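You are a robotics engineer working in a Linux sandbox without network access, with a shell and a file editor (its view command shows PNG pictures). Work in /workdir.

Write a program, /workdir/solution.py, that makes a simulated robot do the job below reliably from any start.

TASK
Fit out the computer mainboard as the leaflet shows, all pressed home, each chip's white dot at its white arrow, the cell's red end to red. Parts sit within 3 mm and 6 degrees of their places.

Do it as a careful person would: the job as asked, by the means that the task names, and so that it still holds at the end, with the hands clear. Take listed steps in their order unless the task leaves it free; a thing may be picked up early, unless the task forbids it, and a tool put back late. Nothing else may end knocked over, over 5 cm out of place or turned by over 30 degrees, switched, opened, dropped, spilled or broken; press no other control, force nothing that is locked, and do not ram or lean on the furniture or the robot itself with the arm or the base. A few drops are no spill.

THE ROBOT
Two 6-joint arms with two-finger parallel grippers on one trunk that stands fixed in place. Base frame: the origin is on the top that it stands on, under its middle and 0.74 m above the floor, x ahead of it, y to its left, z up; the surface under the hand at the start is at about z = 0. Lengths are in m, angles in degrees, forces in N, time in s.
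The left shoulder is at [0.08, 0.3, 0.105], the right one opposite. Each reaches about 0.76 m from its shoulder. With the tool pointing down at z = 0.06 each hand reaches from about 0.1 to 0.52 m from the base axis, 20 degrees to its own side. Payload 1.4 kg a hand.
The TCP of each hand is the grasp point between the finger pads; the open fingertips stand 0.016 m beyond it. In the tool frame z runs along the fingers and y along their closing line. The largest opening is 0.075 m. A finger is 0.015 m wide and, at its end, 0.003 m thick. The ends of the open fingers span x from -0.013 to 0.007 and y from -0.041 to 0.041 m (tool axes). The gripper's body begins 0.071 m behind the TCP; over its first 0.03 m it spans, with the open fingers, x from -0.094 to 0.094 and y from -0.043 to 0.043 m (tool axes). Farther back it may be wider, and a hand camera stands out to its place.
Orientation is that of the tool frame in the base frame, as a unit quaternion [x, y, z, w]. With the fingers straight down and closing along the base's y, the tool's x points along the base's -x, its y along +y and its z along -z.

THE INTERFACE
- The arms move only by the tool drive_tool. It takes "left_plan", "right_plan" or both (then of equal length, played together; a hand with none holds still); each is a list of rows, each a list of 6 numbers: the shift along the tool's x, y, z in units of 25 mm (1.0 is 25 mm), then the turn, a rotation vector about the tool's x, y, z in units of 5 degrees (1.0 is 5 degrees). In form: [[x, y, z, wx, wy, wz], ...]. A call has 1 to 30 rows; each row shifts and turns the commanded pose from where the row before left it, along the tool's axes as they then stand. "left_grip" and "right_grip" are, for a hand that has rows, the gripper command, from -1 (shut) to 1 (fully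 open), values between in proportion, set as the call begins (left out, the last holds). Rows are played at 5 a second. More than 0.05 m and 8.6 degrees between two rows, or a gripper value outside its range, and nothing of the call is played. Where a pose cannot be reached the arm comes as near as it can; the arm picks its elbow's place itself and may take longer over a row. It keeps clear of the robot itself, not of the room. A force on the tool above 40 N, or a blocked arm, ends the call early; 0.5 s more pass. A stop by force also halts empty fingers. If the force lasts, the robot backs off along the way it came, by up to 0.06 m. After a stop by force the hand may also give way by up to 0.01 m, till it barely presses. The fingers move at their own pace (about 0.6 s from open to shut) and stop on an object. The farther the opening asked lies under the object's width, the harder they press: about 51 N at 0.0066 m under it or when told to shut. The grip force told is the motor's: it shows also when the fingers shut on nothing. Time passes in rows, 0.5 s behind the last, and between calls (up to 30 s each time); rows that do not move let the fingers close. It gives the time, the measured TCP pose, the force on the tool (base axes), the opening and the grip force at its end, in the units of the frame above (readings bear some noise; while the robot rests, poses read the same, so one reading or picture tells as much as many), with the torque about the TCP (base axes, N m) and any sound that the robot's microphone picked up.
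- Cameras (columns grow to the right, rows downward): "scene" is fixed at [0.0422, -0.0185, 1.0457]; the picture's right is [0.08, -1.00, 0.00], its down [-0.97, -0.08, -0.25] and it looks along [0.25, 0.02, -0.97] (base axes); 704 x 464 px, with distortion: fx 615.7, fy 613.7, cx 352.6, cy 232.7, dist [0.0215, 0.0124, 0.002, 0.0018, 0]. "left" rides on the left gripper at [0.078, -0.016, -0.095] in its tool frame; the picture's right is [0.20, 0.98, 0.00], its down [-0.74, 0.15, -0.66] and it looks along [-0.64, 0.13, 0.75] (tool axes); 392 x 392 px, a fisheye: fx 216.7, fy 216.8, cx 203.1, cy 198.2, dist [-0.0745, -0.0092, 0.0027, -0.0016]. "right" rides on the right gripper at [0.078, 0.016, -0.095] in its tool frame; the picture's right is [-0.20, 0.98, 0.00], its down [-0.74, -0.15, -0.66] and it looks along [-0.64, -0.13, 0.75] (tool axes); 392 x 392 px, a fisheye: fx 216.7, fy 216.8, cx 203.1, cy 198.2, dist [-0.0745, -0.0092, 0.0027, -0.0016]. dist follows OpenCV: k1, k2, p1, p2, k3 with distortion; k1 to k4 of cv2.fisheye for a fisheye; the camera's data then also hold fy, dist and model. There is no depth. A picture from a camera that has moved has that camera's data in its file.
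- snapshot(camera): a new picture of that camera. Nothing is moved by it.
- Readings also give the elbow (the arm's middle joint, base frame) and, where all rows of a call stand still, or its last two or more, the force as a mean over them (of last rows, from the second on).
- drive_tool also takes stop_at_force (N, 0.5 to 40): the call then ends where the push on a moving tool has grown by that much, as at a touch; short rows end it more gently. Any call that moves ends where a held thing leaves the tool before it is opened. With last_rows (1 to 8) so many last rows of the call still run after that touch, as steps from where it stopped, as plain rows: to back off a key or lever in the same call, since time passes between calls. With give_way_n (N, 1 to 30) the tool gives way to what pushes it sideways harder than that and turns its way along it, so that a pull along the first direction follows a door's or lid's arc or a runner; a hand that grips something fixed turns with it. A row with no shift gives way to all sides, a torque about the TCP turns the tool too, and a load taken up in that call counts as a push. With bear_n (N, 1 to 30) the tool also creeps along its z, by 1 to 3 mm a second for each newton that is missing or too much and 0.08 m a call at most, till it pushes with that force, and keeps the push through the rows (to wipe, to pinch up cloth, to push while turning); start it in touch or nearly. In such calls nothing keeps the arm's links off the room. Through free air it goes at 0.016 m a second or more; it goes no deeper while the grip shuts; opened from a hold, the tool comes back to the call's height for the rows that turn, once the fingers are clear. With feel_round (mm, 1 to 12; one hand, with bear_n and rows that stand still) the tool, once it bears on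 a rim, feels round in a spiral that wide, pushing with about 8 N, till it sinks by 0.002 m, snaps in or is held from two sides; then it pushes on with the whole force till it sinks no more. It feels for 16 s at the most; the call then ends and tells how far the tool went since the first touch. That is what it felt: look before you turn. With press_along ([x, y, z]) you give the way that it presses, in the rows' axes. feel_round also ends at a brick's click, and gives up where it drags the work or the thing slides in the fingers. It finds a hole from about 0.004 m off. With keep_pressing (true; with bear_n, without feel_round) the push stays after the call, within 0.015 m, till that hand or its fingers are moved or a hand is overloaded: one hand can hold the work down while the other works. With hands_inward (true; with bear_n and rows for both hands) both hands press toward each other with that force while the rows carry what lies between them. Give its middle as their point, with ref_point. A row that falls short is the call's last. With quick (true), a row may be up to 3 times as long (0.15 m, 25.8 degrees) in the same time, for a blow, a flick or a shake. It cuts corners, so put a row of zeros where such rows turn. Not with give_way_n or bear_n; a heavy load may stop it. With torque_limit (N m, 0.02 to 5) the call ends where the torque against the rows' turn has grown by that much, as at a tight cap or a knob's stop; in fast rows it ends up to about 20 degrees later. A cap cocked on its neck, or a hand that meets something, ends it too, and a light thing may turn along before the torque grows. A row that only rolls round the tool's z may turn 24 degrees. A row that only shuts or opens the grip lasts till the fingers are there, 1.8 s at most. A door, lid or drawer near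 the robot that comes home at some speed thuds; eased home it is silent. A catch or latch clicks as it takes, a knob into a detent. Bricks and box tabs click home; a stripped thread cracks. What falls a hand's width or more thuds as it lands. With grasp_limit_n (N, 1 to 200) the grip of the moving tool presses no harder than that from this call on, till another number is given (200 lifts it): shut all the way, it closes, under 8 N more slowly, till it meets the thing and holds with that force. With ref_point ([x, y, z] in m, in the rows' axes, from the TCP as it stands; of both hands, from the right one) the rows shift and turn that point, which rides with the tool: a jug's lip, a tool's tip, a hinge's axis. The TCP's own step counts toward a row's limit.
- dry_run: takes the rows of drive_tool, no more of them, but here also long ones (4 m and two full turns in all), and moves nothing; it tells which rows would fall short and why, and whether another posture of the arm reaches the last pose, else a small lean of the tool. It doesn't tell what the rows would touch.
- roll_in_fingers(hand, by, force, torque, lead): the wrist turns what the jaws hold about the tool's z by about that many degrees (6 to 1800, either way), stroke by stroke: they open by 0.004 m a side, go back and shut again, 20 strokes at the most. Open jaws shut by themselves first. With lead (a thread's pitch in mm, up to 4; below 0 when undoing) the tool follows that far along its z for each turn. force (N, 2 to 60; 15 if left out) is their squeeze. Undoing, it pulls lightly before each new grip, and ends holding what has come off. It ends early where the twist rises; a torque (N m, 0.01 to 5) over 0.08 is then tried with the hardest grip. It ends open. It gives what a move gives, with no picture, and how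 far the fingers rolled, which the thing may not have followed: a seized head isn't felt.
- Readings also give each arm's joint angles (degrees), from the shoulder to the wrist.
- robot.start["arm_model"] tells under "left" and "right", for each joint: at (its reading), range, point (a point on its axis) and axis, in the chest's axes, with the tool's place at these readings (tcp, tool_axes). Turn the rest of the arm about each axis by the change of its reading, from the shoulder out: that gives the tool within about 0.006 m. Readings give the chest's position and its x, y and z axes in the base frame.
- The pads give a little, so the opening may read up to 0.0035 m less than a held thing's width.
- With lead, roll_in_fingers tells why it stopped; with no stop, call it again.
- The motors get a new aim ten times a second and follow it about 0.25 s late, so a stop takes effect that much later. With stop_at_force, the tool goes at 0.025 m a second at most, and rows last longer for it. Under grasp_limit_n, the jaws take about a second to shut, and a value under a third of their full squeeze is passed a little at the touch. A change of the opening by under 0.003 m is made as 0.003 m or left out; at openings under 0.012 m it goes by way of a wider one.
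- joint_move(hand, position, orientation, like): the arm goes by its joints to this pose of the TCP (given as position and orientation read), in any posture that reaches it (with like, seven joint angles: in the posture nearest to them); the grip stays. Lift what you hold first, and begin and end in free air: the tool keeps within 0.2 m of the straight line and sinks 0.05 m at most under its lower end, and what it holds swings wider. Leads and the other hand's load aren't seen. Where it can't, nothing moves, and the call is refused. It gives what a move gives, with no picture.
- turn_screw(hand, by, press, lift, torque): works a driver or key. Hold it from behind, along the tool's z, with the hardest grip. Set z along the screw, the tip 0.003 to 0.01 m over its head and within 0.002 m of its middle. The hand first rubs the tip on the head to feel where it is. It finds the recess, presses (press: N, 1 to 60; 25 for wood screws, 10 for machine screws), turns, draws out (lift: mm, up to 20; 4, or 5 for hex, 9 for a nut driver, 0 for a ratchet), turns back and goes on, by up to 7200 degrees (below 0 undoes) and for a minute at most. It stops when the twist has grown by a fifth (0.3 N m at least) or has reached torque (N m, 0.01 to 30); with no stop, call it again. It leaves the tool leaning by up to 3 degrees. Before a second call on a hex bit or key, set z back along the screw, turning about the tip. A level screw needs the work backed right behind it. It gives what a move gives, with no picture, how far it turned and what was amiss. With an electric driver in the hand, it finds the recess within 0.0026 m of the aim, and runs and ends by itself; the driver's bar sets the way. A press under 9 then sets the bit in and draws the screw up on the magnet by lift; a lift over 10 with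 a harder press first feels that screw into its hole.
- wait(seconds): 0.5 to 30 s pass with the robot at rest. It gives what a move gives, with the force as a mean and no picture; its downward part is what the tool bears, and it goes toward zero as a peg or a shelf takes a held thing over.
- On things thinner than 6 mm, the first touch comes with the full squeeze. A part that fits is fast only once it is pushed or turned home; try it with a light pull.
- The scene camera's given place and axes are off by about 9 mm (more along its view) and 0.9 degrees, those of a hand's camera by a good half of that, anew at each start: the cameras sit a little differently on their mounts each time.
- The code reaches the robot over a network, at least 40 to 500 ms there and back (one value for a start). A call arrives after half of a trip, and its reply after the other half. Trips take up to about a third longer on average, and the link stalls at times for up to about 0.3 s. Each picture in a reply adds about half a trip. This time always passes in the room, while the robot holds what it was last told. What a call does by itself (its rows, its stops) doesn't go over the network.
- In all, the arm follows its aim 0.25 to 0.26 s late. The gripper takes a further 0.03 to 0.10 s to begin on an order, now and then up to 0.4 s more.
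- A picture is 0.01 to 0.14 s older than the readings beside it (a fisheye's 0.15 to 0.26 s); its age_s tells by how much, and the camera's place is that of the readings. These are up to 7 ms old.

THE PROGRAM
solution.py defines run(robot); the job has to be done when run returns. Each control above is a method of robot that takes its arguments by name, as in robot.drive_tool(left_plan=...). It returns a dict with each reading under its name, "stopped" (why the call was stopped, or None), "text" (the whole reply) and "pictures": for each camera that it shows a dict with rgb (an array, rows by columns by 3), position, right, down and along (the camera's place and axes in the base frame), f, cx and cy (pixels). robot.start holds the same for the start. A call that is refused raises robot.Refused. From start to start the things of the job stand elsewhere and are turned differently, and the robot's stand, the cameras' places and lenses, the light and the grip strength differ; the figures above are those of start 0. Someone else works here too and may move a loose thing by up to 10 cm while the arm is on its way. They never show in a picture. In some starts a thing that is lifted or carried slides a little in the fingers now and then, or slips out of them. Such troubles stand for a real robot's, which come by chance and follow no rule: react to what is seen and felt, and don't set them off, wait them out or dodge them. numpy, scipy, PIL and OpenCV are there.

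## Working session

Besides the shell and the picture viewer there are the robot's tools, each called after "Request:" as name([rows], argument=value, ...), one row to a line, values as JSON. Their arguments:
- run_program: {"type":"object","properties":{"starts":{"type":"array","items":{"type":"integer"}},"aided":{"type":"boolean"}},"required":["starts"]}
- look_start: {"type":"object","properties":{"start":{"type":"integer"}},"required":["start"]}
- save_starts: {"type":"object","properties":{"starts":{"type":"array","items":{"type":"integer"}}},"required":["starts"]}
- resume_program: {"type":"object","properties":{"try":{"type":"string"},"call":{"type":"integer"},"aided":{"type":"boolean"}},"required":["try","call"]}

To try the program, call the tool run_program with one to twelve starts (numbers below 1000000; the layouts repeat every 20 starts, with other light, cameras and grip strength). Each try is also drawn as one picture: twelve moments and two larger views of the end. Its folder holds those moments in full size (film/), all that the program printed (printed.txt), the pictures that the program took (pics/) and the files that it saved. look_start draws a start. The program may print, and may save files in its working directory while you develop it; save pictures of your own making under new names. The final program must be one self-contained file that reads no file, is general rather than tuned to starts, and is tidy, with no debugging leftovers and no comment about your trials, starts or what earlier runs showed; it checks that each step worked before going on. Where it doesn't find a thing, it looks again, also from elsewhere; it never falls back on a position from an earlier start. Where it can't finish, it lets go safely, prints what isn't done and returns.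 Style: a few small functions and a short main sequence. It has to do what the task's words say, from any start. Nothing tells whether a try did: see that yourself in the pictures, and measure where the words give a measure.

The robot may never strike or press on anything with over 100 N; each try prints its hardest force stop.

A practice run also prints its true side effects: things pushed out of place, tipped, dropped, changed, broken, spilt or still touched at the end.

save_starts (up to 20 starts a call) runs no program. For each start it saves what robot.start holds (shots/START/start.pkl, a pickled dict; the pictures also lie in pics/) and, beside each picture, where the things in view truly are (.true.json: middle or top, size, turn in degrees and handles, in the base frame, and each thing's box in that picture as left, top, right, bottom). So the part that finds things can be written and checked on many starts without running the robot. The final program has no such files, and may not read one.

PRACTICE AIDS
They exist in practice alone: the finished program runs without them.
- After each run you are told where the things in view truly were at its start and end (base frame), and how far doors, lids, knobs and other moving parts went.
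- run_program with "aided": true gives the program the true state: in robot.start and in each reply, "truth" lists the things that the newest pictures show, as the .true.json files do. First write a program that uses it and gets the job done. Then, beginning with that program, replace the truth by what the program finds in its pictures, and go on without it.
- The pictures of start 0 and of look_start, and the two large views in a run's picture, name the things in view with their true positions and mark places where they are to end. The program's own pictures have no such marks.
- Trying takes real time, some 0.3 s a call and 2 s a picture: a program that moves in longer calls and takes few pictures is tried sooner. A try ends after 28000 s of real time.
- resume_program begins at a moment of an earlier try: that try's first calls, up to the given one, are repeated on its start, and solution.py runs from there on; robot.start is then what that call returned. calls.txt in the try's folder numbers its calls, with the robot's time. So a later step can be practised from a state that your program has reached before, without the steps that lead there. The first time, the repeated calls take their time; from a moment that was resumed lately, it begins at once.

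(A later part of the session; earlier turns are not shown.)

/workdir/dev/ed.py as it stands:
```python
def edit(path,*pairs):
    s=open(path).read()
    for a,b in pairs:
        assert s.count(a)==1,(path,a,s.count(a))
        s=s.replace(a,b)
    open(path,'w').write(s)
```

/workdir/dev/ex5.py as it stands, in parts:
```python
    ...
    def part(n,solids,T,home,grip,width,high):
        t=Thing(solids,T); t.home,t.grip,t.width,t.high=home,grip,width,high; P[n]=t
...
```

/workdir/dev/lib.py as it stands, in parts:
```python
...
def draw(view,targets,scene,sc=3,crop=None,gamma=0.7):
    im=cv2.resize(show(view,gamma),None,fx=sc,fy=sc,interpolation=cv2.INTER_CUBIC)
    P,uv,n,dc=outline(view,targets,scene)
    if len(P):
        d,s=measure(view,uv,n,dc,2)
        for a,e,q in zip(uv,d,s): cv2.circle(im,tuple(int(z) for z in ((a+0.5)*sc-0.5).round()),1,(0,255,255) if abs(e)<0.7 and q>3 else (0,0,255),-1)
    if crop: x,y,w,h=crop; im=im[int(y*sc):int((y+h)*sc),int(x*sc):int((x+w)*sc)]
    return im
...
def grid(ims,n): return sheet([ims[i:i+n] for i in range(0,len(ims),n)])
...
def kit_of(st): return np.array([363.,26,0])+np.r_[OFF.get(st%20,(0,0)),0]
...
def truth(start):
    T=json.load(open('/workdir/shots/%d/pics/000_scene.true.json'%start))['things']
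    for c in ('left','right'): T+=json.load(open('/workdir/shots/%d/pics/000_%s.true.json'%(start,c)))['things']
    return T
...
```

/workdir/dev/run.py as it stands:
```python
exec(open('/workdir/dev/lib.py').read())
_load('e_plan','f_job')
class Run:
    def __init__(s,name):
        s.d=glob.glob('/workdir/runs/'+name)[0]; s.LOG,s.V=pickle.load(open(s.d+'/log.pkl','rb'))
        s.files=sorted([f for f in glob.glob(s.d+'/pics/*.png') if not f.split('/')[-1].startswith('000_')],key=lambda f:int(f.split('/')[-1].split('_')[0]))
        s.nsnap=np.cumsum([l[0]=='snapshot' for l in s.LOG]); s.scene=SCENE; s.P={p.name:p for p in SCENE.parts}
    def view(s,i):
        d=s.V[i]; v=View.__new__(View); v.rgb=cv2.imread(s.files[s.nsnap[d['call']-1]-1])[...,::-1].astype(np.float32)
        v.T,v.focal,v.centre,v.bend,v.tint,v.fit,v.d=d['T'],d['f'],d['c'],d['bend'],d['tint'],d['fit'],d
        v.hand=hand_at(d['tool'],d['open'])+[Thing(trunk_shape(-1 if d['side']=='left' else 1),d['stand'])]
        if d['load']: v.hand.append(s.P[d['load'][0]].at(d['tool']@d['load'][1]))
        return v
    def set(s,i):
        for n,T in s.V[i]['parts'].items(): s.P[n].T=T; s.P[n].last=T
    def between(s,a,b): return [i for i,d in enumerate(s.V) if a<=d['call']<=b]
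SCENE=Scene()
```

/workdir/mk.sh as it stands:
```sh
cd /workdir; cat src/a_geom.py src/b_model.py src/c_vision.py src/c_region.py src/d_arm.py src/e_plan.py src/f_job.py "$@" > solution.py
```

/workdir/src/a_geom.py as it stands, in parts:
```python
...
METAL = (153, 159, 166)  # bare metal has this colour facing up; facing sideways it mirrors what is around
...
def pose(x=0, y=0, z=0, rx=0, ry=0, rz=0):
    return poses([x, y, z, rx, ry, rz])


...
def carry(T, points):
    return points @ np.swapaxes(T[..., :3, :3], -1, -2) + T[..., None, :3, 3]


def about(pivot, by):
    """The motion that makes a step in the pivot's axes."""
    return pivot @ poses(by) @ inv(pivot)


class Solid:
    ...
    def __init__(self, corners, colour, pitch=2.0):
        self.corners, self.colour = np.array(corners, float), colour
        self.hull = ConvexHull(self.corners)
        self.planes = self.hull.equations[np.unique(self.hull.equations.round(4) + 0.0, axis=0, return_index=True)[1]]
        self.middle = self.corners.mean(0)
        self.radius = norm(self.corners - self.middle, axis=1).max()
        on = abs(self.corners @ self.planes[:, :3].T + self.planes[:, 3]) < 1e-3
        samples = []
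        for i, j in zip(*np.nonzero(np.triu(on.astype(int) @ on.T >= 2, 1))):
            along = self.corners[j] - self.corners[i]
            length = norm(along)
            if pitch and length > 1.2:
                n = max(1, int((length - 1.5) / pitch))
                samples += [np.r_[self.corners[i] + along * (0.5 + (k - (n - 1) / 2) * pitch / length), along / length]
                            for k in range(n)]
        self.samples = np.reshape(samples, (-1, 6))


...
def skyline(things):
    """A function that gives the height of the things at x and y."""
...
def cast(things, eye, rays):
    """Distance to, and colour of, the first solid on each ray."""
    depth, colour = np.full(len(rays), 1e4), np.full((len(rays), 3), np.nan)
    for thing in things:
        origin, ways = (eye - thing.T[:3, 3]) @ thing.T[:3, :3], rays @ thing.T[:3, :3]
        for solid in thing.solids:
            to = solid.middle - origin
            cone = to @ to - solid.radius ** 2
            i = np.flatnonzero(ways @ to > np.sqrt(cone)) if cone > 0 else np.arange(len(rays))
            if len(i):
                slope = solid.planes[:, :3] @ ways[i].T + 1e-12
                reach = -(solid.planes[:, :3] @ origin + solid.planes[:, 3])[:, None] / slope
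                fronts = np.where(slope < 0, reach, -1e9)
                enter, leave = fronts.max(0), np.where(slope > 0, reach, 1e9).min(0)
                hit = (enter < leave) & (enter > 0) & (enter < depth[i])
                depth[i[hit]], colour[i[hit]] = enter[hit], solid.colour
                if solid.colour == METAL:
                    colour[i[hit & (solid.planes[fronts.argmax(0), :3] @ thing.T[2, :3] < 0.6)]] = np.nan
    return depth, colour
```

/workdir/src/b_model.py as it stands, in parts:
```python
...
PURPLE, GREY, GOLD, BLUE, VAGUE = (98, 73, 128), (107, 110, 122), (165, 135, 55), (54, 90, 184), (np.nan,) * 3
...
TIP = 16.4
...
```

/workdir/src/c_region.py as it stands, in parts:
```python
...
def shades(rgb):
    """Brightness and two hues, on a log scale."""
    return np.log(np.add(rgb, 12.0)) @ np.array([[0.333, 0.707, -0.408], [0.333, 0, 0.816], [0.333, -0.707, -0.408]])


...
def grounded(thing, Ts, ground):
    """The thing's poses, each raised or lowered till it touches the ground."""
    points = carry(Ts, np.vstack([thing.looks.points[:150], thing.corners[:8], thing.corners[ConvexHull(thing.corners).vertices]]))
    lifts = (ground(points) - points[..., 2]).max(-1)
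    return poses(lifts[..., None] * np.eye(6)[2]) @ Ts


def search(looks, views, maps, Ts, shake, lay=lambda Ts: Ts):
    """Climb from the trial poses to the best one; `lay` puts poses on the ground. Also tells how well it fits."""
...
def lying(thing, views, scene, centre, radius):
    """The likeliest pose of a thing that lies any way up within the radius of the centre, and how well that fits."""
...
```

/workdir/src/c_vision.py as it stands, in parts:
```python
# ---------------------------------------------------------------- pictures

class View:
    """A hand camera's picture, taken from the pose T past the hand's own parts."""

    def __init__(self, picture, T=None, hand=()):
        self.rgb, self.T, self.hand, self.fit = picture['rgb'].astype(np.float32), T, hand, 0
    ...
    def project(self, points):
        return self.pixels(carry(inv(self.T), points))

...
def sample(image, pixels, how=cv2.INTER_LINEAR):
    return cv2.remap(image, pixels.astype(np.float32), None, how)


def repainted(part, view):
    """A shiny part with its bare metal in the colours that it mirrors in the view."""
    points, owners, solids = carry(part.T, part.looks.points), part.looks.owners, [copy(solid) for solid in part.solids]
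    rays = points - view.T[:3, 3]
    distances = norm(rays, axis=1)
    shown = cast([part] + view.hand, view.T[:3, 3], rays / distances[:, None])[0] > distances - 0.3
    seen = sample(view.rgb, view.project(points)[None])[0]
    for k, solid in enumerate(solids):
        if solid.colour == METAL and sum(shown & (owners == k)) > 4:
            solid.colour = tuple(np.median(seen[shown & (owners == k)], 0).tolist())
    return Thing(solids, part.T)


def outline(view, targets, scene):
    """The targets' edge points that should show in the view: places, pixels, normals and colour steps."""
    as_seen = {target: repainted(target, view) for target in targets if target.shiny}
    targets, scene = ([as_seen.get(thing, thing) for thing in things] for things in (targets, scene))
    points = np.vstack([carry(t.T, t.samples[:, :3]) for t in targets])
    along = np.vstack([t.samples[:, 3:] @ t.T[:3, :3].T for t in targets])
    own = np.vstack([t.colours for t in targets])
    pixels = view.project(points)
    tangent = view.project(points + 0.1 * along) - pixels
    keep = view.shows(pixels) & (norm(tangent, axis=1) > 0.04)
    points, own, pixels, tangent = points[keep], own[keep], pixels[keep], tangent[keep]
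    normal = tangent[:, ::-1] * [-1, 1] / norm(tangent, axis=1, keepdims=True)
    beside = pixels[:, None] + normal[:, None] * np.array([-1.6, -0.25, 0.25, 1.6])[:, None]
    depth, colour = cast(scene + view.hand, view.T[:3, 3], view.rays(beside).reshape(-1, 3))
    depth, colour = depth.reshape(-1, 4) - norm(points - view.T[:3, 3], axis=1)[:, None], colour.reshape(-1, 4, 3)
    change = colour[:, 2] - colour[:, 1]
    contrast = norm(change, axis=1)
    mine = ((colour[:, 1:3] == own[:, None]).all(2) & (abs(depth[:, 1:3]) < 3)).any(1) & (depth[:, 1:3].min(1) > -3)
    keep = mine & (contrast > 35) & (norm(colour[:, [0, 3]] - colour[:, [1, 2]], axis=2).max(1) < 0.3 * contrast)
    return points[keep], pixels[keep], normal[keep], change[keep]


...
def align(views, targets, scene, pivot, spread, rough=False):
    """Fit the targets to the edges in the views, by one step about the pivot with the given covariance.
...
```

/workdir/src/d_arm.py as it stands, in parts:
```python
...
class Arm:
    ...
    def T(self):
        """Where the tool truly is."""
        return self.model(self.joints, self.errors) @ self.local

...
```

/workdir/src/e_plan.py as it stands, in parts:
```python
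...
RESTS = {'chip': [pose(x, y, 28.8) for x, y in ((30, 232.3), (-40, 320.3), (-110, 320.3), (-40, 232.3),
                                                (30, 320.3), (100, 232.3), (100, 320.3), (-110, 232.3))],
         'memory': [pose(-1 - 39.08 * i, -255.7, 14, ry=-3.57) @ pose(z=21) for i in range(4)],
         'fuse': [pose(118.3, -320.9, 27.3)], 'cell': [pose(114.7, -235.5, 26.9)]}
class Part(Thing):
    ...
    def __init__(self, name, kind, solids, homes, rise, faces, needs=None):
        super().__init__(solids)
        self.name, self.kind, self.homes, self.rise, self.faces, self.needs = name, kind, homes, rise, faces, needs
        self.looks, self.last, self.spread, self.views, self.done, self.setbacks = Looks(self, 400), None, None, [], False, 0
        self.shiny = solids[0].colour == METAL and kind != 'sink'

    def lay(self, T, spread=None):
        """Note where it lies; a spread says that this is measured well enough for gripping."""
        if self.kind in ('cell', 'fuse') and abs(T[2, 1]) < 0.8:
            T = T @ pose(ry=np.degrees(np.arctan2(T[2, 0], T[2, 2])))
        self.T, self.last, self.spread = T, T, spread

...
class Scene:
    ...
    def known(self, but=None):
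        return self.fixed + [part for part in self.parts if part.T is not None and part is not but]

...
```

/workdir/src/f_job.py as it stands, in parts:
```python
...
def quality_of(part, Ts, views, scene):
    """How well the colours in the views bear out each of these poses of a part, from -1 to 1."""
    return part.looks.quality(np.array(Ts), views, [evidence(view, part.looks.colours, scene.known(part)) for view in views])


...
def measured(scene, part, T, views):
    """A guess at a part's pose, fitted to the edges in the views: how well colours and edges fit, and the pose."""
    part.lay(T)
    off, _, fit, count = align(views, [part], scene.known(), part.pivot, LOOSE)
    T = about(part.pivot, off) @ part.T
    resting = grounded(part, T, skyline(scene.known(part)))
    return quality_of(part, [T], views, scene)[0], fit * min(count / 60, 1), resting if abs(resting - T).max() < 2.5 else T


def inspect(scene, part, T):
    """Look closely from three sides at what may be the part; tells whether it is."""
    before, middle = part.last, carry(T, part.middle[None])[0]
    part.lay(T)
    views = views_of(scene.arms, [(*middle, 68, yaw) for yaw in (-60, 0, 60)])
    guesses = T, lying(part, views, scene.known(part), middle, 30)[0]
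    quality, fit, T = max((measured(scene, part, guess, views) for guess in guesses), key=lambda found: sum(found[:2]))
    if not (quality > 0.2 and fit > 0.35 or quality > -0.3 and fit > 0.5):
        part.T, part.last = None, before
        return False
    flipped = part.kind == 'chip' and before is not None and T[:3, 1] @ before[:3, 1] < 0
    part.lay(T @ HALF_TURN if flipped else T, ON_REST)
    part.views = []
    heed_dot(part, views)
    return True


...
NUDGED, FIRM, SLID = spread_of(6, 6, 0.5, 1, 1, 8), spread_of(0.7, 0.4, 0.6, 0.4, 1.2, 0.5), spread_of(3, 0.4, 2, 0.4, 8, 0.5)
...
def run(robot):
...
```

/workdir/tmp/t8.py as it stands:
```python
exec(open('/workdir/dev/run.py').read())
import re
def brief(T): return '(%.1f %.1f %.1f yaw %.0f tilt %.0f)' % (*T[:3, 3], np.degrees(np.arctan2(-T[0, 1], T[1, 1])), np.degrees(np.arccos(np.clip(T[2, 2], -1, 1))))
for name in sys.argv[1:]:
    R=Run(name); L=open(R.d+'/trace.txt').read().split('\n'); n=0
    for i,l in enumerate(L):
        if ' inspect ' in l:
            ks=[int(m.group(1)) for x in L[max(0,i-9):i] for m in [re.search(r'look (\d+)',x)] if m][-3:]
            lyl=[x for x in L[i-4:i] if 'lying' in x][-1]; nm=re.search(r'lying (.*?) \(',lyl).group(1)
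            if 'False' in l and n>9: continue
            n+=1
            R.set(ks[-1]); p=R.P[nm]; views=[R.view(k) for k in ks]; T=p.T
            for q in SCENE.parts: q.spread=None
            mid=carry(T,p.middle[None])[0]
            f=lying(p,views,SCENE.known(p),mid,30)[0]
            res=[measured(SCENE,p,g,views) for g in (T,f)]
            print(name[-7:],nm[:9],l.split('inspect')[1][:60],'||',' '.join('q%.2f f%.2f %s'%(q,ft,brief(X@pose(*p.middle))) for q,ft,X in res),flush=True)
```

```bash
cd /workdir && python - <<'E'
exec(open('dev/ed.py').read())
edit('src/a_geom.py',
('''        self.middle = self.corners.mean(0)
''','''        self.middle, self.paints = self.corners.mean(0), np.tile(np.array(colour, float), (len(self.planes), 1))
'''),
('''                depth[i[hit]], colour[i[hit]] = enter[hit], solid.colour
                if solid.colour == METAL:
                    colour[i[hit & (solid.planes[fronts.argmax(0), :3] @ thing.T[2, :3] < 0.6)]] = np.nan
''','''                i, faces = i[hit], fronts[:, hit].argmax(0)
                depth[i], colour[i] = enter[hit], solid.paints[faces]
                if solid.colour == METAL:
                    colour[i[solid.planes[faces, :3] @ thing.T[2, :3] < 0.6]] = np.nan
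'''))
edit('src/c_vision.py',
('''        if solid.colour == METAL and sum(shown & (owners == k)) > 4:
            solid.colour = tuple(np.median(seen[shown & (owners == k)], 0).tolist())
''','''        if solid.colour == METAL:
            faces = (solid.planes[:, :3] @ part.looks.normals.T > 0.9) & shown & (owners == k)
            solid.colour, solid.paints = VAGUE, np.array([np.median(seen[on], 0) if on.sum() > 3 else VAGUE for on in faces])
'''),
('''    """A shiny part with its bare metal in the colours that it mirrors in the view."""''','''    """A shiny part with each bare face in the colour that it mirrors in the view."""'''),
('''    mine = ((colour[:, 1:3] == own[:, None]).all(2) & (abs(depth[:, 1:3]) < 3)).any(1) & (depth[:, 1:3].min(1) > -3)
''','''    alike = ((colour[:, 1:3] == own[:, None]) | np.isnan(own[:, None])).all(2)
    mine = (alike & (abs(depth[:, 1:3]) < 3)).any(1) & (depth[:, 1:3].min(1) > -3)
'''))
edit('src/f_job.py',
('''    guesses = T, lying(part, views, scene.known(part), middle, 30)[0]
''','''    found = lying(part, views, scene.known(part), middle, 30)[0]
    guesses = [T, found, grounded(part, found @ about(pose(*part.middle), [0, 0, 0, 0, 180, 0]), skyline(scene.known(part)))]
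    guesses += [place for place in RESTS.get(part.kind, []) + part.homes if norm(place[:2, 3] - middle[:2]) < 25]
'''))
E
python - <<'E'
s=open('/workdir/tmp/t8.py').read()
s=s.replace("if 'False' in l and n>9: continue","if nm[:5] not in ('modul','clock') or 'False' in l and n>2: continue")
s=s.replace("for g in (T,f)]","for g in (T,f,grounded(p, f @ about(pose(*p.middle), [0, 0, 0, 0, 180, 0]), skyline(SCENE.known(p))))]")
open('/workdir/tmp/t8.py','w').write(s)
E
(timeout 280 python tmp/t8.py 012_start0 012_start1 012_start2 012_start3 > tmp/p1.txt 2>&1 & timeout 280 python tmp/t8.py 012_start5 012_start13 012_start12 > tmp/p2.txt 2>&1; wait); cat tmp/p1.txt tmp/p2.txt | sed 's/yaw //g; s/tilt //g' | cut -c1-200 | head -30
```

```text
_start0 modulator  True 0.68/132 (35.6 -377.8 15.1 -92 65) || q-0.39 f0.10 (33.6 -369.9 22.6 -90 18) q0.40 f0.60 (36.1 -378.5 14.9 -94 60) q0.20 f0.36 (36.5 -376.5 22.8 -92 110)
_start0 modulator  True 0.90/312 (40.5 -388.1 15.4 -101 89) || q0.56 f0.54 (39.9 -387.9 15.4 -102 88) q0.56 f0.54 (39.9 -387.8 15.5 -102 88) q0.13 f0.20 (42.7 -389.4 20.5 -102 81)
_start0 modulator  True 0.63/209 (42.3 -222.6 29.5 136 94) || q0.17 f0.22 (44.9 -218.7 31.3 130 89) q0.53 f0.41 (42.9 -222.1 29.6 136 90) q0.19 f0.25 (37.3 -222.8 40.7 139 85)
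_start0 modulator  True 0.55/535 (33.7 -198.6 23.4 110 16) || q0.59 f0.45 (34.6 -199.1 24.1 109 18) q0.59 f0.43 (34.4 -198.2 23.8 110 15) q-0.23 f0.17 (33.7 -197.9 29.9 109 167)
_start1 modulator  True 0.52/549 (29.8 -342.8 26.3 73 2) || q0.52 f0.49 (29.8 -342.4 27.3 75 6) q0.51 f0.50 (29.9 -342.1 27.6 75 7) q-0.25 f0.32 (29.8 -344.9 33.1 75 176)
_start2 clock cry  False 0.00/0  || q0.42 f0.82 (-58.5 184.0 18.0 -117 0) q0.51 f0.09 (-57.1 184.1 19.2 62 173) q0.35 f0.25 (-58.5 184.1 19.2 62 7)
_start2 clock cry  True 0.46/16 (-108.8 236.2 35.1 -4 121) || q-0.17 f0.18 (-114.1 240.4 33.8 -1 7) q0.18 f0.19 (-108.7 238.4 35.3 176 121) q-0.20 f0.17 (-110.8 235.0 36.2 176 59)
_start2 clock cry  False 0.27/6  || q0.32 f0.17 (-108.7 237.0 35.4 177 121) q0.05 f0.17 (-110.4 235.3 39.5 24 106) q-0.21 f0.06 (-113.6 234.3 39.8 24 73)
_start2 modulator  True 0.65/687 (-73.3 -363.0 23.9 50 18) || q0.56 f0.51 (-72.6 -362.3 24.0 52 13) q0.56 f0.52 (-72.8 -362.5 24.1 51 14) q-0.23 f0.12 (-72.3 -363.7 32.1 50 159)
_start2 clock cry  True 0.50/7 (2.4 -5.1 48.2 62 115) || q-0.36 f0.27 (-1.9 -6.3 41.0 -4 4) q0.13 f0.06 (2.0 -7.3 48.0 -118 116) q0.04 f0.09 (-0.1 -6.0 48.1 -118 64)
_start2 clock cry  True 0.62/13 (-37.1 51.5 39.5 -87 124) || q-0.58 f0.60 (-46.6 25.9 37.7 -3 14) q-0.01 f0.06 (-37.0 51.3 38.4 -87 124) q-0.13 f0.06 (-40.3 48.6 38.2 -87 56)
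_start3 modulator  True 0.79/249 (87.7 -428.3 12.2 -41 179) || q0.50 f0.45 (87.8 -428.2 12.6 -41 178) q0.49 f0.45 (87.8 -428.2 12.7 -42 178) q-0.14 f0.24 (89.0 -429.6 7.2 -42 2)
_start3 modulator  True 0.50/228 (44.5 -203.7 31.4 -76 95) || q-0.29 f0.23 (40.5 -199.3 35.0 -78 114) q0.41 f0.46 (43.0 -204.7 32.2 -77 92) q-0.15 f0.40 (40.9 -206.2 31.5 -77 78)
_start3 modulator  True 0.40/181 (70.4 -192.8 31.4 98 92) || q0.33 f0.50 (71.6 -192.5 31.7 99 91) q0.33 f0.50 (71.6 -192.5 31.6 99 91) q-0.08 f0.28 (68.2 -194.5 29.0 100 90)
_start3 modulator  True 0.78/825 (1.5 -326.6 23.7 77 18) || q-0.52 f0.20 (2.2 -332.7 25.7 78 15) q0.60 f0.42 (2.3 -325.6 23.5 77 13) q-0.32 f0.17 (1.2 -327.3 31.2 77 162)
_start5 clock cry  True 0.61/50 (-71.1 177.7 18.6 -96 1) || q-0.02 f0.12 (-65.2 177.4 18.1 -93 0) q0.47 f0.82 (-71.2 177.7 18.2 -96 1) q0.53 f0.01 (-70.2 177.9 18.1 -96 179)
_start5 clock cry  True 0.57/8 (54.4 -30.6 36.7 177 171) || q-0.36 f0.03 (47.8 -30.1 32.9 0 0) q0.30 f0.15 (54.4 -30.3 36.5 -3 171) q-0.03 f0.71 (55.2 -30.4 35.3 -3 9)
_start5 clock cry  True 0.48/12 (121.9 114.5 18.2 -97 178) || q-0.52 f0.07 (122.8 106.8 23.5 -92 114) q0.43 f0.10 (121.3 114.2 18.3 -97 178) q-0.00 f0.12 (119.8 112.4 18.3 -97 2)
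_start5 modulator  True 0.72/820 (-5.4 -365.1 23.0 -152 11) || q0.59 f0.50 (-4.8 -364.5 23.8 -151 18) q0.58 f0.49 (-5.6 -365.0 23.8 -152 11) q-0.34 f0.13 (-3.6 -366.1 29.4 -154 171)
start13 modulator  True 0.86/848 (-13.8 -384.1 16.7 38 22) || q0.64 f0.69 (-13.8 -384.1 16.5 38 21) q0.64 f0.69 (-13.8 -384.1 16.5 38 21) q-0.15 f0.28 (-14.4 -385.5 24.9 34 163)
start13 modulator  True 0.50/536 (42.1 -206.5 23.9 -87 16) || q0.27 f0.29 (41.8 -206.8 25.9 -90 3) q0.60 f0.54 (42.7 -207.0 23.6 -87 16) q-0.27 f0.31 (41.9 -205.9 31.1 -87 163)
start12 modulator  True 0.74/829 (-175.3 -128.7 7.9 -77 13) || q0.67 f0.49 (-174.7 -129.5 7.0 -76 9) q0.67 f0.49 (-174.7 -129.5 7.0 -76 9) q-0.10 f0.28 (-175.6 -128.7 15.2 -77 170)
start12 modulator  True 0.69/761 (-175.6 -128.8 8.6 -76 13) || q0.68 f0.47 (-175.1 -129.2 7.4 -77 10) q0.69 f0.47 (-175.1 -129.5 7.6 -77 9) q-0.11 f0.29 (-175.9 -128.7 14.9 -77 170)
start12 modulator  True 0.71/782 (-175.5 -128.8 8.8 -76 13) || q0.67 f0.45 (-175.2 -129.3 7.4 -77 10) q0.67 f0.45 (-175.2 -129.6 7.6 -77 9) q-0.10 f0.31 (-175.9 -128.2 15.3 -77 169)
start12 modulator  True 0.73/817 (-175.7 -128.7 8.7 -76 14) || q0.68 f0.43 (-175.3 -129.2 10.0 -77 10) q0.68 f0.44 (-175.3 -129.5 7.8 -77 9) q-0.09 f0.29 (-176.1 -128.3 14.9 -77 170)
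start12 modulator  True 0.73/815 (-175.6 -128.6 8.7 -76 13) || q0.67 f0.44 (-175.2 -129.1 7.5 -77 10) q0.67 f0.45 (-175.2 -129.4 7.6 -77 9) q-0.10 f0.30 (-176.0 -128.8 14.7 -77 170)
start12 modulator  True 0.74/825 (-181.2 -133.7 8.2 -75 13) || q0.51 f0.34 (-177.7 -133.6 7.8 -75 8) q0.68 f0.46 (-180.7 -134.5 7.7 -75 9) q-0.09 f0.30 (-181.6 -133.0 15.2 -75 169)
start12 modulator  True 0.82/355 (33.2 -123.2 44.5 -1 94) || q-0.79 f0.35 (53.8 -120.5 42.4 1 11) q0.47 f0.59 (33.3 -123.4 44.8 -0 93) q-0.10 f0.19 (34.1 -119.0 44.7 3 86)
start12 modulator  True 0.66/671 (58.6 -239.1 23.0 -76 17) || q-0.48 f0.15 (57.0 -235.1 27.4 -77 25) q0.62 f0.44 (58.7 -239.4 23.7 -76 16) q-0.26 f0.35 (58.3 -240.0 27.6 -76 175)
```

```bash
cd /workdir && cat > tmp/t9.py <<'E'
exec(open('/workdir/dev/run.py').read())
import re
ims=[]
for name,nth in (('012_start12',0),('012_start5',0),('012_start3',3)):
    R=Run(name); L=open(R.d+'/trace.txt').read().split('\n'); n=-1
    for i,l in enumerate(L):
        if ' inspect True' in l and 'lying modulator' in ''.join(L[i-3:i]):
            n+=1
            if n!=nth: continue
            ks=[int(m.group(1)) for x in L[max(0,i-9):i] for m in [re.search(r'look (\d+)',x)] if m][-3:]
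            R.set(ks[-1]); p=R.P['modulator']; views=[R.view(k) for k in ks]
            for q in SCENE.parts: q.spread=None
            f=lying(p,views,SCENE.known(p),carry(p.T,p.middle[None])[0],30)[0]
            p.shiny=False; p.lay(measured(SCENE,p,f,views)[2]); p.shiny=True
            for v in views:
                c=v.project(carry(p.T,p.middle[None]))[0]; x,y=np.clip(c-45,0,300).astype(int)
                ims.append(draw(v,[p],SCENE.known(),4,(x,y,90,90)))
cv2.imwrite('tmp/m.png',grid(ims,3))
E
python tmp/t9.py; python - <<'E'
exec(open('/workdir/dev/lib.py').read())
for st in (12,5,3): print([ (t['centre'],t['yaw'],t['tilt']) for t in truth(st) if 'modul' in t['name'] and 'can' in t['name']], kit_of(st))
E
```

```text
[([0.188, -0.053, 0.009], -166.0, 13), ([0.188, -0.053, 0.009], -166.0, 13), ([0.188, -0.053, 0.009], -166.0, 13)] [363.  76.   0.]
[([0.358, -0.438, 0.023], 118.0, 13), ([0.358, -0.438, 0.023], 118.0, 13), ([0.358, -0.438, 0.023], 118.0, 13)] [363. -74.   0.]
[([0.451, -0.401, 0.012], -131.0, 180), ([0.451, -0.401, 0.012], -131.0, 180), ([0.451, -0.401, 0.012], -131.0, 180)] [363.  26.   0.]
```

View /workdir/tmp/m.png

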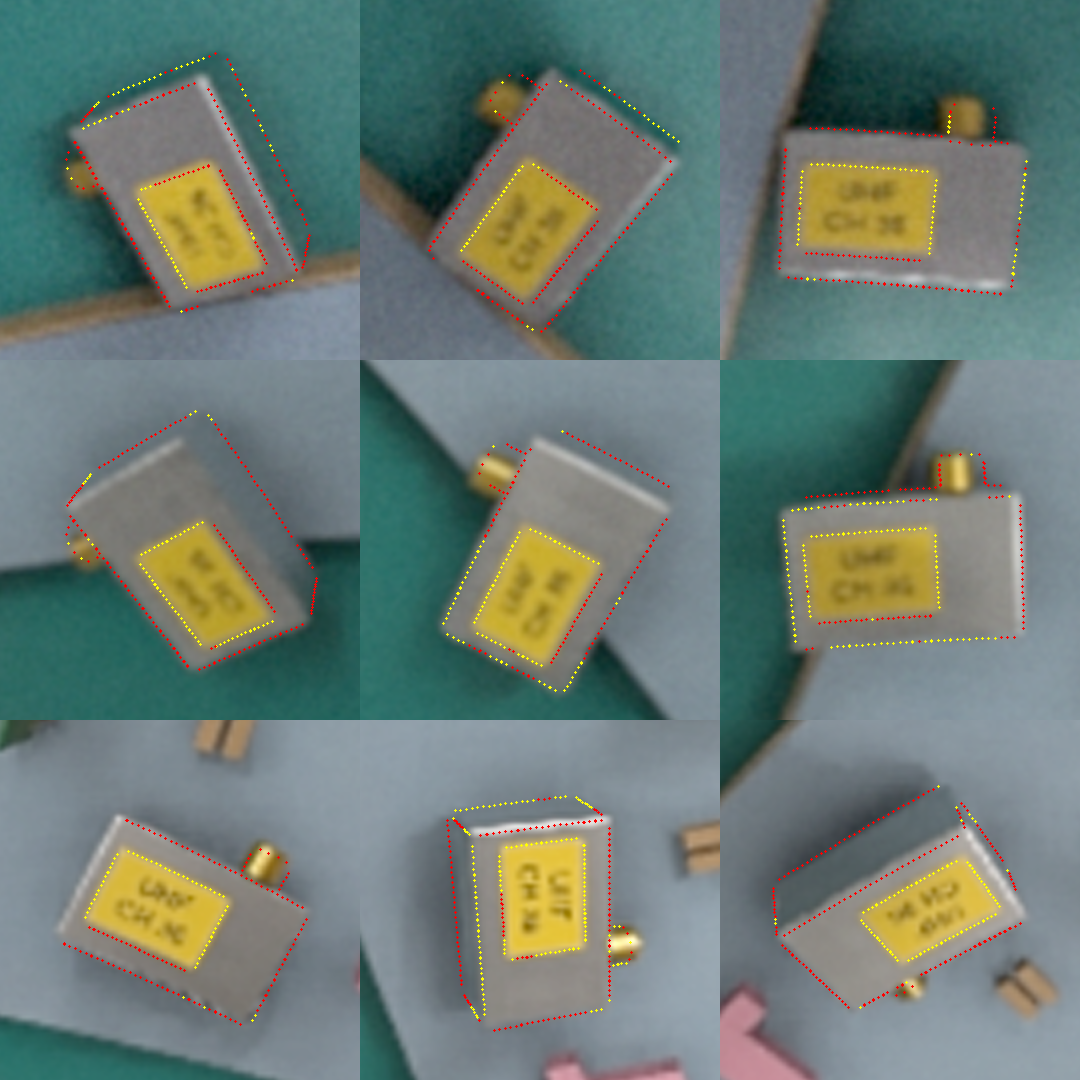

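```bash
cd /workdir && cat > tmp/t10.py <<'E'
exec(open('/workdir/dev/run.py').read())
import re
full=repainted
def top(part,view):
    t=full(part,view)
    for s,o in zip(t.solids,part.solids):
        if o.colour==METAL: s.paints[s.planes[:,:3]@part.T[2,:3]<0.6]=np.nan
    return t
for name in sorted(glob.glob('runs/012*')):
    R=Run(name[5:]); n={}
    for i,d in enumerate(R.V):
        if d['load'] and d['load'][0] in ('modulator','clock crystal'):
            n[d['load'][0]]=n.get(d['load'][0],0)+1
            if n[d['load'][0]]>(4 if d['load'][0][0]=='m' else 1): continue
            R.set(i); v=R.view(i); *v.hand,load=v.hand; out=''
            for mode in (lambda p,v:p,top,full):
                repainted=mode
                off,_,fit,cnt=align([v],[load],SCENE.known()+[load],d['tool']@pose(z=TIP-4),FIRM)
                out+=' | %s %.2f/%d'%(off[[0,1,2,4,5]].round(1),fit,cnt)
            print(name[-7:],d['load'][0][:3],d['call'],out)
E
python tmp/t10.py | sed -E 's/ +/ /g' | head -50
```

```text
_start0 clo 278 | [-0.1 -0.1 -0. 0.1 -0. ] 0.95/21 | [-0.1 -0.1 -0. 0. -0. ] 1.00/16 | [-0.1 -0.1 -0. 0. -0. ] 1.00/16
_start0 mod 887 | [ 0. 0.1 0.1 0. -0. ] 0.18/9 | [ 0.8 -0. 0.5 0.1 -0.1] 1.00/34 | [ 0.6 -0.1 -0.2 2.7 0. ] 0.81/412
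_start0 mod 920 | [-0. -0. -0. -0. -0.] 0.05/2 | [-0. -0. -0. -0. -0.] 0.05/2 | [-1.5 -0. -0.7 0.1 -0. ] 0.28/46
_start0 mod 946 | [-0.4 0.1 -0.3 -0.1 0.1] 0.10/30 | [-1.1 -0.3 -0.2 0.9 0.1] 0.96/233 | [-1.1 -0.3 -0.2 0.9 0.1] 0.96/233
_start0 mod 949 | [ 0. -0. 0. 0.1 0. ] 0.11/30 | [-0.2 -0.1 0.2 -0. -0.1] 0.97/235 | [-0.2 -0.1 0.2 -0. -0.1] 0.97/235
_start1 clo 178 | [-0.1 0.3 -0.1 0.1 0. ] 1.00/21 | [-0.2 0.3 -0.2 0. 0. ] 1.00/16 | [-0.2 0.3 -0.2 0. 0. ] 0.81/21
_start1 mod 752 | [ 0.1 -0. 0.1 0. 0. ] 0.05/14 | [-0.1 -0.3 0.1 -0.4 -0.1] 0.94/235 | [-0.1 -0.3 0.1 -0.4 -0.1] 0.93/234
_start1 mod 754 | [0.1 0.2 0. 0. 0. ] 0.04/12 | [-0.2 -0.1 0.2 -0.2 -0. ] 0.95/236 | [-0.1 -0.1 0.1 -0.1 -0.1] 0.97/273
start12 clo 124 | [0.4 0. 0.3 0.1 0. ] 0.95/21 | [ 0.4 0. 0.2 -0. 0. ] 1.00/16 | [ 0.4 0. 0.2 -0. 0. ] 1.00/16
start12 mod 757 | [ 0.1 0.6 0.6 -0.3 0.2] 0.25/79 | [ 0.3 -0.3 0.1 -0.1 0.1] 0.20/52 | [-0.4 -0.3 -0.2 -0.1 0.1] 0.21/61
start12 mod 760 | [ 0.1 -0.5 -0.5 0.6 -0.4] 0.35/96 | [-0.2 -0.1 0.3 0.8 -0.2] 0.78/212 | [-0.2 -0.1 0.3 0.8 -0.2] 0.72/212
start12 mod 788 | [ 0.3 -0.7 -0.4 0.7 -0.4] 0.38/104 | [ 0.1 -0.6 0. -1.2 0. ] 0.66/171 | [ 0.1 -0.6 0. -1.2 0. ] 0.62/174
start12 mod 792 | [-0. -0.2 -0.2 0.5 -0.3] 0.39/107 | [-0.3 -0.1 0.2 -1.1 0.3] 0.74/194 | [-0.4 -0.1 0.3 -0.8 0.2] 0.69/254
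start13 clo 112 | [-0.1 0. -0.1 -0.1 0. ] 0.97/28 | [-0.1 0.1 -0.1 -0.1 0. ] 1.00/21 | [-0.1 0.1 -0.1 -0.1 0. ] 1.00/21
start13 mod 499 | [-1.2 -0.1 0.4 1.1 -0. ] 0.58/227 | [-1.1 -0.1 0.3 1. -0. ] 0.60/234 | [-1.3 -0.1 0.4 1. -0. ] 0.71/369
start13 mod 526 | [-0.2 0.2 -0.1 -0.1 0.1] 0.05/20 | [-1. -0.1 -0.4 -0.7 -0. ] 0.96/239 | [-1.1 -0.1 -0.3 -0.8 -0. ] 0.96/270
start13 mod 528 | [ 0.2 -0. 0.1 0.1 0. ] 0.04/12 | [-0.2 -0. 0.1 -0.5 0.1] 0.94/236 | [-0.2 -0. 0.1 -0.5 0. ] 0.95/269
_start2 clo 116 | [ 0.7 -0.1 0.4 0.1 -0. ] 0.36/10 | [ 1. 0. 0.6 0.3 -0. ] 0.57/12 | [ 1.1 0. 0.6 0.2 -0. ] 0.60/18
_start2 mod 826 | [-0.1 -0. -0.1 -0. 0. ] 0.17/52 | [-0.7 -0.3 0.1 2.8 -0. ] 0.77/191 | [-1.1 -0.3 0.4 3.2 -0. ] 0.87/328
_start2 mod 830 | [ 0.1 -0.1 0.1 0.4 0. ] 0.30/87 | [-0.2 -0.1 0.2 0.8 -0.1] 0.82/202 | [-0.2 -0.1 0.2 0.8 -0.1] 0.82/202
_start3 clo 131 | [-0.2 -0.2 -0. 0.1 -0. ] 0.95/21 | [-0.2 -0.1 -0.1 0. -0. ] 0.76/16 | [-0.2 -0.1 -0.1 0. -0. ] 0.63/17
_start3 mod 633 | [ 0.1 0. 0.1 -0.1 0.1] 0.66/107 | [-0.1 -0.1 0.3 -0.4 0.2] 0.80/129 | [-0.4 -0.3 0.7 -2.8 0.3] 0.69/179
_start3 mod 659 | [-0.9 0.1 -0.3 0.3 -0.1] 0.13/18 | [ 0.5 -0.1 0.3 -0.1 0.4] 0.65/79 | [-0.3 0.1 0.9 -0.4 0.4] 0.66/158
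_start3 mod 693 | [-0.5 -0.3 0.7 -1.3 0.2] 0.81/283 | [-0.6 -0.2 0.4 0.1 0.2] 0.39/145 | [-0.5 -0.2 1. -1.6 -0.2] 0.48/230
_start3 mod 725 | [-0.6 0.1 -0.4 -0.3 -0. ] 0.05/15 | [-0.4 -0.2 -0.2 -2.2 -0. ] 0.94/237 | [-0.7 -0.2 0.1 -2.6 0.1] 0.92/271
_start5 clo 191 | [ 0. 0.1 -0.1 -0. -0. ] 0.34/11 | [-0. 0. -0. -0. -0.] 0.00/0 | [-0.1 0. -0.1 -0. -0. ] 0.28/7
_start5 mod 817 | [ 0.3 0.1 0.2 -0.1 0. ] 0.06/19 | [ 0.5 -0.3 0.9 0.7 -0.2] 0.85/215 | [ 0.5 -0.3 0.9 0.7 -0.2] 0.80/221
_start5 mod 821 | [-0.2 0.4 0. -0.2 0. ] 0.17/41 | [-0.1 -0. 0.3 0.3 -0.1] 0.85/214 | [-0.1 -0. 0.3 0.3 -0.1] 0.78/214
_start7 clo 177 | [-0.1 0.1 -0.1 -0.1 0. ] 0.68/21 | [-0.1 0.1 -0.1 0. 0. ] 0.72/18 | [-0.1 0.1 -0.1 0. 0. ] 0.72/18
```

```bash
cd /workdir && python - <<'E'
exec(open('dev/ed.py').read())
edit('src/a_geom.py',
('''        self.middle, self.paints = self.corners.mean(0), np.tile(np.array(colour, float), (len(self.planes), 1))
''','''        self.middle, self.mirror = self.corners.mean(0), colour == METAL
'''),
('''                i, faces = i[hit], fronts[:, hit].argmax(0)
                depth[i], colour[i] = enter[hit], solid.paints[faces]
                if solid.colour == METAL:
                    colour[i[solid.planes[faces, :3] @ thing.T[2, :3] < 0.6]] = np.nan
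''','''                depth[i[hit]], colour[i[hit]] = enter[hit], solid.colour
                if solid.mirror:
                    colour[i[hit & (solid.planes[fronts.argmax(0), :3] @ thing.T[2, :3] < 0.6)]] = np.nan
'''))
edit('src/c_vision.py',
('''        if solid.colour == METAL:
            faces = (solid.planes[:, :3] @ part.looks.normals.T > 0.9) & shown & (owners == k)
            solid.colour, solid.paints = VAGUE, np.array([np.median(seen[on], 0) if on.sum() > 3 else VAGUE for on in faces])
''','''        on = shown & (owners == k) & (part.looks.normals @ part.T[2, :3] > 0.6)
        if solid.mirror and on.sum() > 4:
            solid.colour = tuple(np.median(seen[on], 0).tolist())
'''),
('''    """A shiny part with each bare face in the colour that it mirrors in the view."""''','''    """A shiny part with the bare metal that faces up in the colour that it mirrors in the view."""'''),
('''    alike = ((colour[:, 1:3] == own[:, None]) | np.isnan(own[:, None])).all(2)
    mine = (alike & (abs(depth[:, 1:3]) < 3)).any(1) & (depth[:, 1:3].min(1) > -3)
''','''    mine = ((colour[:, 1:3] == own[:, None]).all(2) & (abs(depth[:, 1:3]) < 3)).any(1) & (depth[:, 1:3].min(1) > -3)
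'''))
edit('src/f_job.py',
('''    return quality_of(part, [T], views, scene)[0], fit * min(count / 60, 1), resting if abs(resting - T).max() < 2.5 else T
''','''    rests = part.kind == 'chip' and abs(resting - T).max() < 2
    return quality_of(part, [T], views, scene)[0], fit * min(count / 60, 1), resting if rests else T
'''))
edit('src/e_plan.py',("self.shiny = solids[0].colour == METAL and kind != 'sink'","self.shiny = solids[0].mirror and kind != 'sink'"))
E
(timeout 280 python tmp/t8.py 012_start0 012_start1 012_start2 012_start3 > tmp/p1.txt 2>&1 & timeout 280 python tmp/t8.py 012_start5 012_start13 > tmp/p2.txt 2>&1; wait); cat tmp/p1.txt tmp/p2.txt | sed 's/yaw //g; s/tilt //g' | cut -c1-150 | grep -v False| head -24; sh mk.sh dev/wrap.py
```

```text
_start0 modulator  True 0.68/132 (35.6 -377.8 15.1 -92 65) || q-0.38 f0.08 (33.5 -369.9 21.2 -90 18) q0.46 f0.58 (35.5 -377.7 15.1 -93 64) q0.16 f0.40
_start0 modulator  True 0.90/312 (40.5 -388.1 15.4 -101 89) || q0.54 f0.53 (40.9 -388.8 14.3 -101 87) q0.60 f0.55 (41.0 -388.2 14.6 -102 89) q-0.02 f0
_start0 modulator  True 0.63/209 (42.3 -222.6 29.5 136 94) || q0.11 f0.25 (46.0 -218.2 31.4 134 89) q0.38 f0.39 (43.5 -222.3 28.7 136 91) q0.16 f0.26 
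_start0 modulator  True 0.55/535 (33.7 -198.6 23.4 110 16) || q0.63 f0.40 (35.0 -199.8 22.8 110 23) q0.63 f0.42 (33.9 -198.3 22.7 110 16) q-0.21 f0.03
_start1 modulator  True 0.52/549 (29.8 -342.8 26.3 73 2) || q0.57 f0.54 (30.3 -343.4 26.2 75 4) q0.51 f0.57 (29.7 -342.1 27.5 75 7) q-0.26 f0.08 (30.5
_start2 clock cry  True 0.46/16 (-108.8 236.2 35.1 -4 121) || q-0.17 f0.19 (-114.1 240.4 33.8 -1 7) q0.22 f0.18 (-108.8 236.2 35.3 176 121) q-0.53 f0.
_start2 modulator  True 0.65/687 (-73.3 -363.0 23.9 50 18) || q0.62 f0.52 (-72.8 -362.8 23.0 50 17) q0.62 f0.53 (-73.0 -363.0 23.0 50 18) q-0.31 f0.17
_start2 clock cry  True 0.50/7 (2.4 -5.1 48.2 62 115) || q-0.36 f0.27 (-1.9 -6.3 41.0 -4 4) q0.03 f0.05 (2.6 -6.2 48.0 -118 116) q0.04 f0.02 (-0.0 -6.
_start2 clock cry  True 0.62/13 (-37.1 51.5 39.5 -87 124) || q-0.58 f0.66 (-46.6 25.9 37.7 -3 14) q-0.02 f0.11 (-37.0 51.3 38.4 -87 124) q-0.03 f0.03 
_start3 modulator  True 0.79/249 (87.7 -428.3 12.2 -41 179) || q0.49 f0.36 (87.7 -428.4 12.1 -41 179) q0.48 f0.36 (87.7 -428.4 12.2 -41 178) q-0.21 f0
_start3 modulator  True 0.50/228 (44.5 -203.7 31.4 -76 95) || q-0.27 f0.07 (40.1 -200.0 35.2 -77 115) q0.33 f0.46 (43.2 -205.3 31.1 -77 91) q-0.16 f0.
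_start3 modulator  True 0.40/181 (70.4 -192.8 31.4 98 92) || q0.32 f0.41 (71.6 -192.7 31.8 99 92) q0.31 f0.41 (71.6 -192.6 31.6 99 92) q-0.14 f0.11 (6
_start3 modulator  True 0.78/825 (1.5 -326.6 23.7 77 18) || q-0.50 f0.26 (0.8 -333.2 25.6 78 12) q0.62 f0.44 (2.1 -326.2 22.8 77 18) q-0.28 f0.09 (2.1
_start5 clock cry  True 0.61/50 (-71.1 177.7 18.6 -96 1) || q-0.02 f0.09 (-65.1 177.5 18.1 -93 0) q0.47 f0.90 (-71.2 177.7 18.2 -96 1) q0.52 f0.06 (-7
_start5 clock cry  True 0.57/8 (54.4 -30.6 36.7 177 171) || q-0.36 f0.03 (47.9 -30.1 32.9 0 0) q0.25 f0.04 (54.1 -32.4 36.6 -3 171) q-0.04 f0.74 (55.2
_start5 clock cry  True 0.48/12 (121.9 114.5 18.2 -97 178) || q-0.52 f0.08 (122.5 106.8 23.5 -92 114) q0.45 f0.03 (121.4 114.5 18.3 -97 178) q0.06 f0.
_start5 modulator  True 0.72/820 (-5.4 -365.1 23.0 -152 11) || q0.60 f0.58 (-4.8 -364.5 23.3 -151 18) q0.60 f0.60 (-5.2 -364.8 23.2 -151 16) q-0.33 f0
start13 modulator  True 0.86/848 (-13.8 -384.1 16.7 38 22) || q0.60 f0.77 (-13.6 -384.0 17.0 39 23) q0.60 f0.77 (-13.7 -384.0 17.0 38 22) q-0.14 f0.11
start13 modulator  True 0.50/536 (42.1 -206.5 23.9 -87 16) || q-0.04 f0.37 (41.5 -203.8 26.4 -89 2) q0.61 f0.60 (42.8 -206.9 22.4 -87 16) q-0.26 f0.18
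```

```bash
cd /workdir && python - <<'E'
exec(open('dev/ed.py').read())
edit('src/c_vision.py',
('''    seen = sample(view.rgb, view.project(points)[None])[0]
''','''    seen = (sample(view.rgb, view.project(points)[None])[0] + 12) / np.exp(view.tint @ inv(HUES)) - 12
'''),
('''# ---------------------------------------------------------------- pictures

''','''# ---------------------------------------------------------------- pictures

HUES = np.array([[0.333, 0.707, -0.408], [0.333, 0, 0.816], [0.333, -0.707, -0.408]])


'''))
edit('src/c_region.py',("@ np.array([[0.333, 0.707, -0.408], [0.333, 0, 0.816], [0.333, -0.707, -0.408]])","@ HUES"))
E
(timeout 280 python tmp/t8.py 012_start0 012_start1 012_start2 012_start3 > tmp/p1.txt 2>&1 & timeout 280 python tmp/t8.py 012_start5 012_start13 > tmp/p2.txt 2>&1; wait); cat tmp/p1.txt tmp/p2.txt | sed 's/yaw //g; s/tilt //g' | cut -c1-135 | grep -v False| grep modul | head -24; sed -i 's/for mode in (lambda p,v:p,top,full)/for mode in (full,)/' tmp/t10.py; python tmp/t10.py | awk '{printf "%s:%s ", $2,$NF}'
```

```text
_start0 modulator  True 0.68/132 (35.6 -377.8 15.1 -92 65) || q-0.37 f0.11 (32.2 -367.9 24.9 -89 15) q0.46 f0.62 (35.5 -377.7 15.2 -93 
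_start0 modulator  True 0.90/312 (40.5 -388.1 15.4 -101 89) || q0.53 f0.67 (40.4 -388.8 15.2 -101 87) q0.61 f0.71 (40.7 -388.2 15.2 -10
_start0 modulator  True 0.63/209 (42.3 -222.6 29.5 136 94) || q0.06 f0.06 (45.0 -216.8 33.0 135 91) q0.48 f0.38 (42.5 -222.0 30.0 137 9
_start0 modulator  True 0.55/535 (33.7 -198.6 23.4 110 16) || q0.63 f0.75 (34.1 -198.5 22.6 110 17) q0.63 f0.77 (33.9 -198.2 22.4 110 1
_start1 modulator  True 0.52/549 (29.8 -342.8 26.3 73 2) || q0.57 f0.54 (30.3 -343.4 26.2 75 4) q0.52 f0.56 (29.6 -342.1 27.4 75 7) q-0
_start2 modulator  True 0.65/687 (-73.3 -363.0 23.9 50 18) || q0.62 f0.66 (-73.0 -362.9 23.4 50 17) q0.62 f0.66 (-73.2 -363.0 23.4 50 1
_start3 modulator  True 0.79/249 (87.7 -428.3 12.2 -41 179) || q0.50 f0.56 (87.7 -428.3 12.1 -41 180) q0.49 f0.56 (87.7 -428.3 12.1 -41
_start3 modulator  True 0.50/228 (44.5 -203.7 31.4 -76 95) || q-0.27 f0.06 (40.2 -199.9 35.2 -76 115) q0.36 f0.43 (43.2 -205.2 31.0 -77
_start3 modulator  True 0.40/181 (70.4 -192.8 31.4 98 92) || q0.33 f0.43 (71.5 -192.6 31.8 99 92) q0.31 f0.42 (71.5 -192.6 31.7 99 92) 
_start3 modulator  True 0.78/825 (1.5 -326.6 23.7 77 18) || q-0.49 f0.18 (0.7 -333.1 25.6 78 12) q0.62 f0.51 (2.1 -326.3 22.9 77 18) q-
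_start5 modulator  True 0.72/820 (-5.4 -365.1 23.0 -152 11) || q0.61 f0.72 (-4.8 -364.7 23.1 -151 17) q0.59 f0.69 (-5.5 -365.0 23.1 -15
start13 modulator  True 0.86/848 (-13.8 -384.1 16.7 38 22) || q0.60 f0.82 (-13.7 -384.0 16.9 39 22) q0.60 f0.82 (-13.7 -384.0 16.9 38 2
start13 modulator  True 0.50/536 (42.1 -206.5 23.9 -87 16) || q0.53 f0.50 (42.8 -208.7 22.7 -89 4) q0.61 f0.61 (42.8 -206.9 22.4 -87 17
clo:1.00/16 mod:1.00/34 mod:0.05/2 mod:0.96/202 mod:0.97/205 clo:1.00/16 mod:0.96/207 mod:0.97/209 clo:1.00/16 mod:0.30/80 mod:0.79/186 mod:0.66/154 mod:0.72/166 clo:1.00/21 mod:0.62/194 mod:0.96/209 mod:0.96/209 clo:0.57/12 mod:0.81/174 mod:0.82/175 clo:1.00/16 mod:0.72/75 mod:0.41/36 mod:0.86/238 mod:0.96/209 clo:0.00/0 mod:0.86/190 mod:0.86/188 clo:1.00/16 
```

```bash
cd /workdir && python - <<'E'
exec(open('dev/ed.py').read())
edit('src/f_job.py',("    if not (quality > 0.2 and fit > 0.35 or quality > -0.3 and fit > 0.5):","    if fit < 0.3 or quality + fit < 0.5:"))
E
sh mk.sh dev/wrap.py; cd /workdir; timeout 170 python dev/fake.py 6 2>&1 | tail -5 | cut -c1-200; tail -5 tmp/fake6/trace.txt | cut -c1-150; grep -c . tmp/fake6/trace.txt; grep fingers tmp/fake6/trace.txt
```

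```text
FAKE collision 454 right [22.92 -5.03 22.1 ] -7.1141222359994325
FAKE collision 456 right [26.34 -1.78 52.81] -5.0857658859452135
All parts are fitted.
calls 457 looks 99 time 510 cpu 101 dry 55
FAKE not home: []
[453 504s]    press [-26.07 -31.42 -65.5  -10.25   8.52  -0.21] F [0.9 0.  1. ] o 18.1
[456 506s]   look 98 r [23. -5. 21.] corr [ 0.1 -0.   0.   0.   0.  -0. ] fit 0.99  cpu 0.7
[456 506s]   quality heat sink [0.44]
[456 506s] ===== parking
[456 506s] ===== parking
410
[11 8s] fingers True [ 1.28  2.97 -0.07] 0.98/149
[23 25s] fingers True [2.47 2.63 2.89] 0.95/144
```

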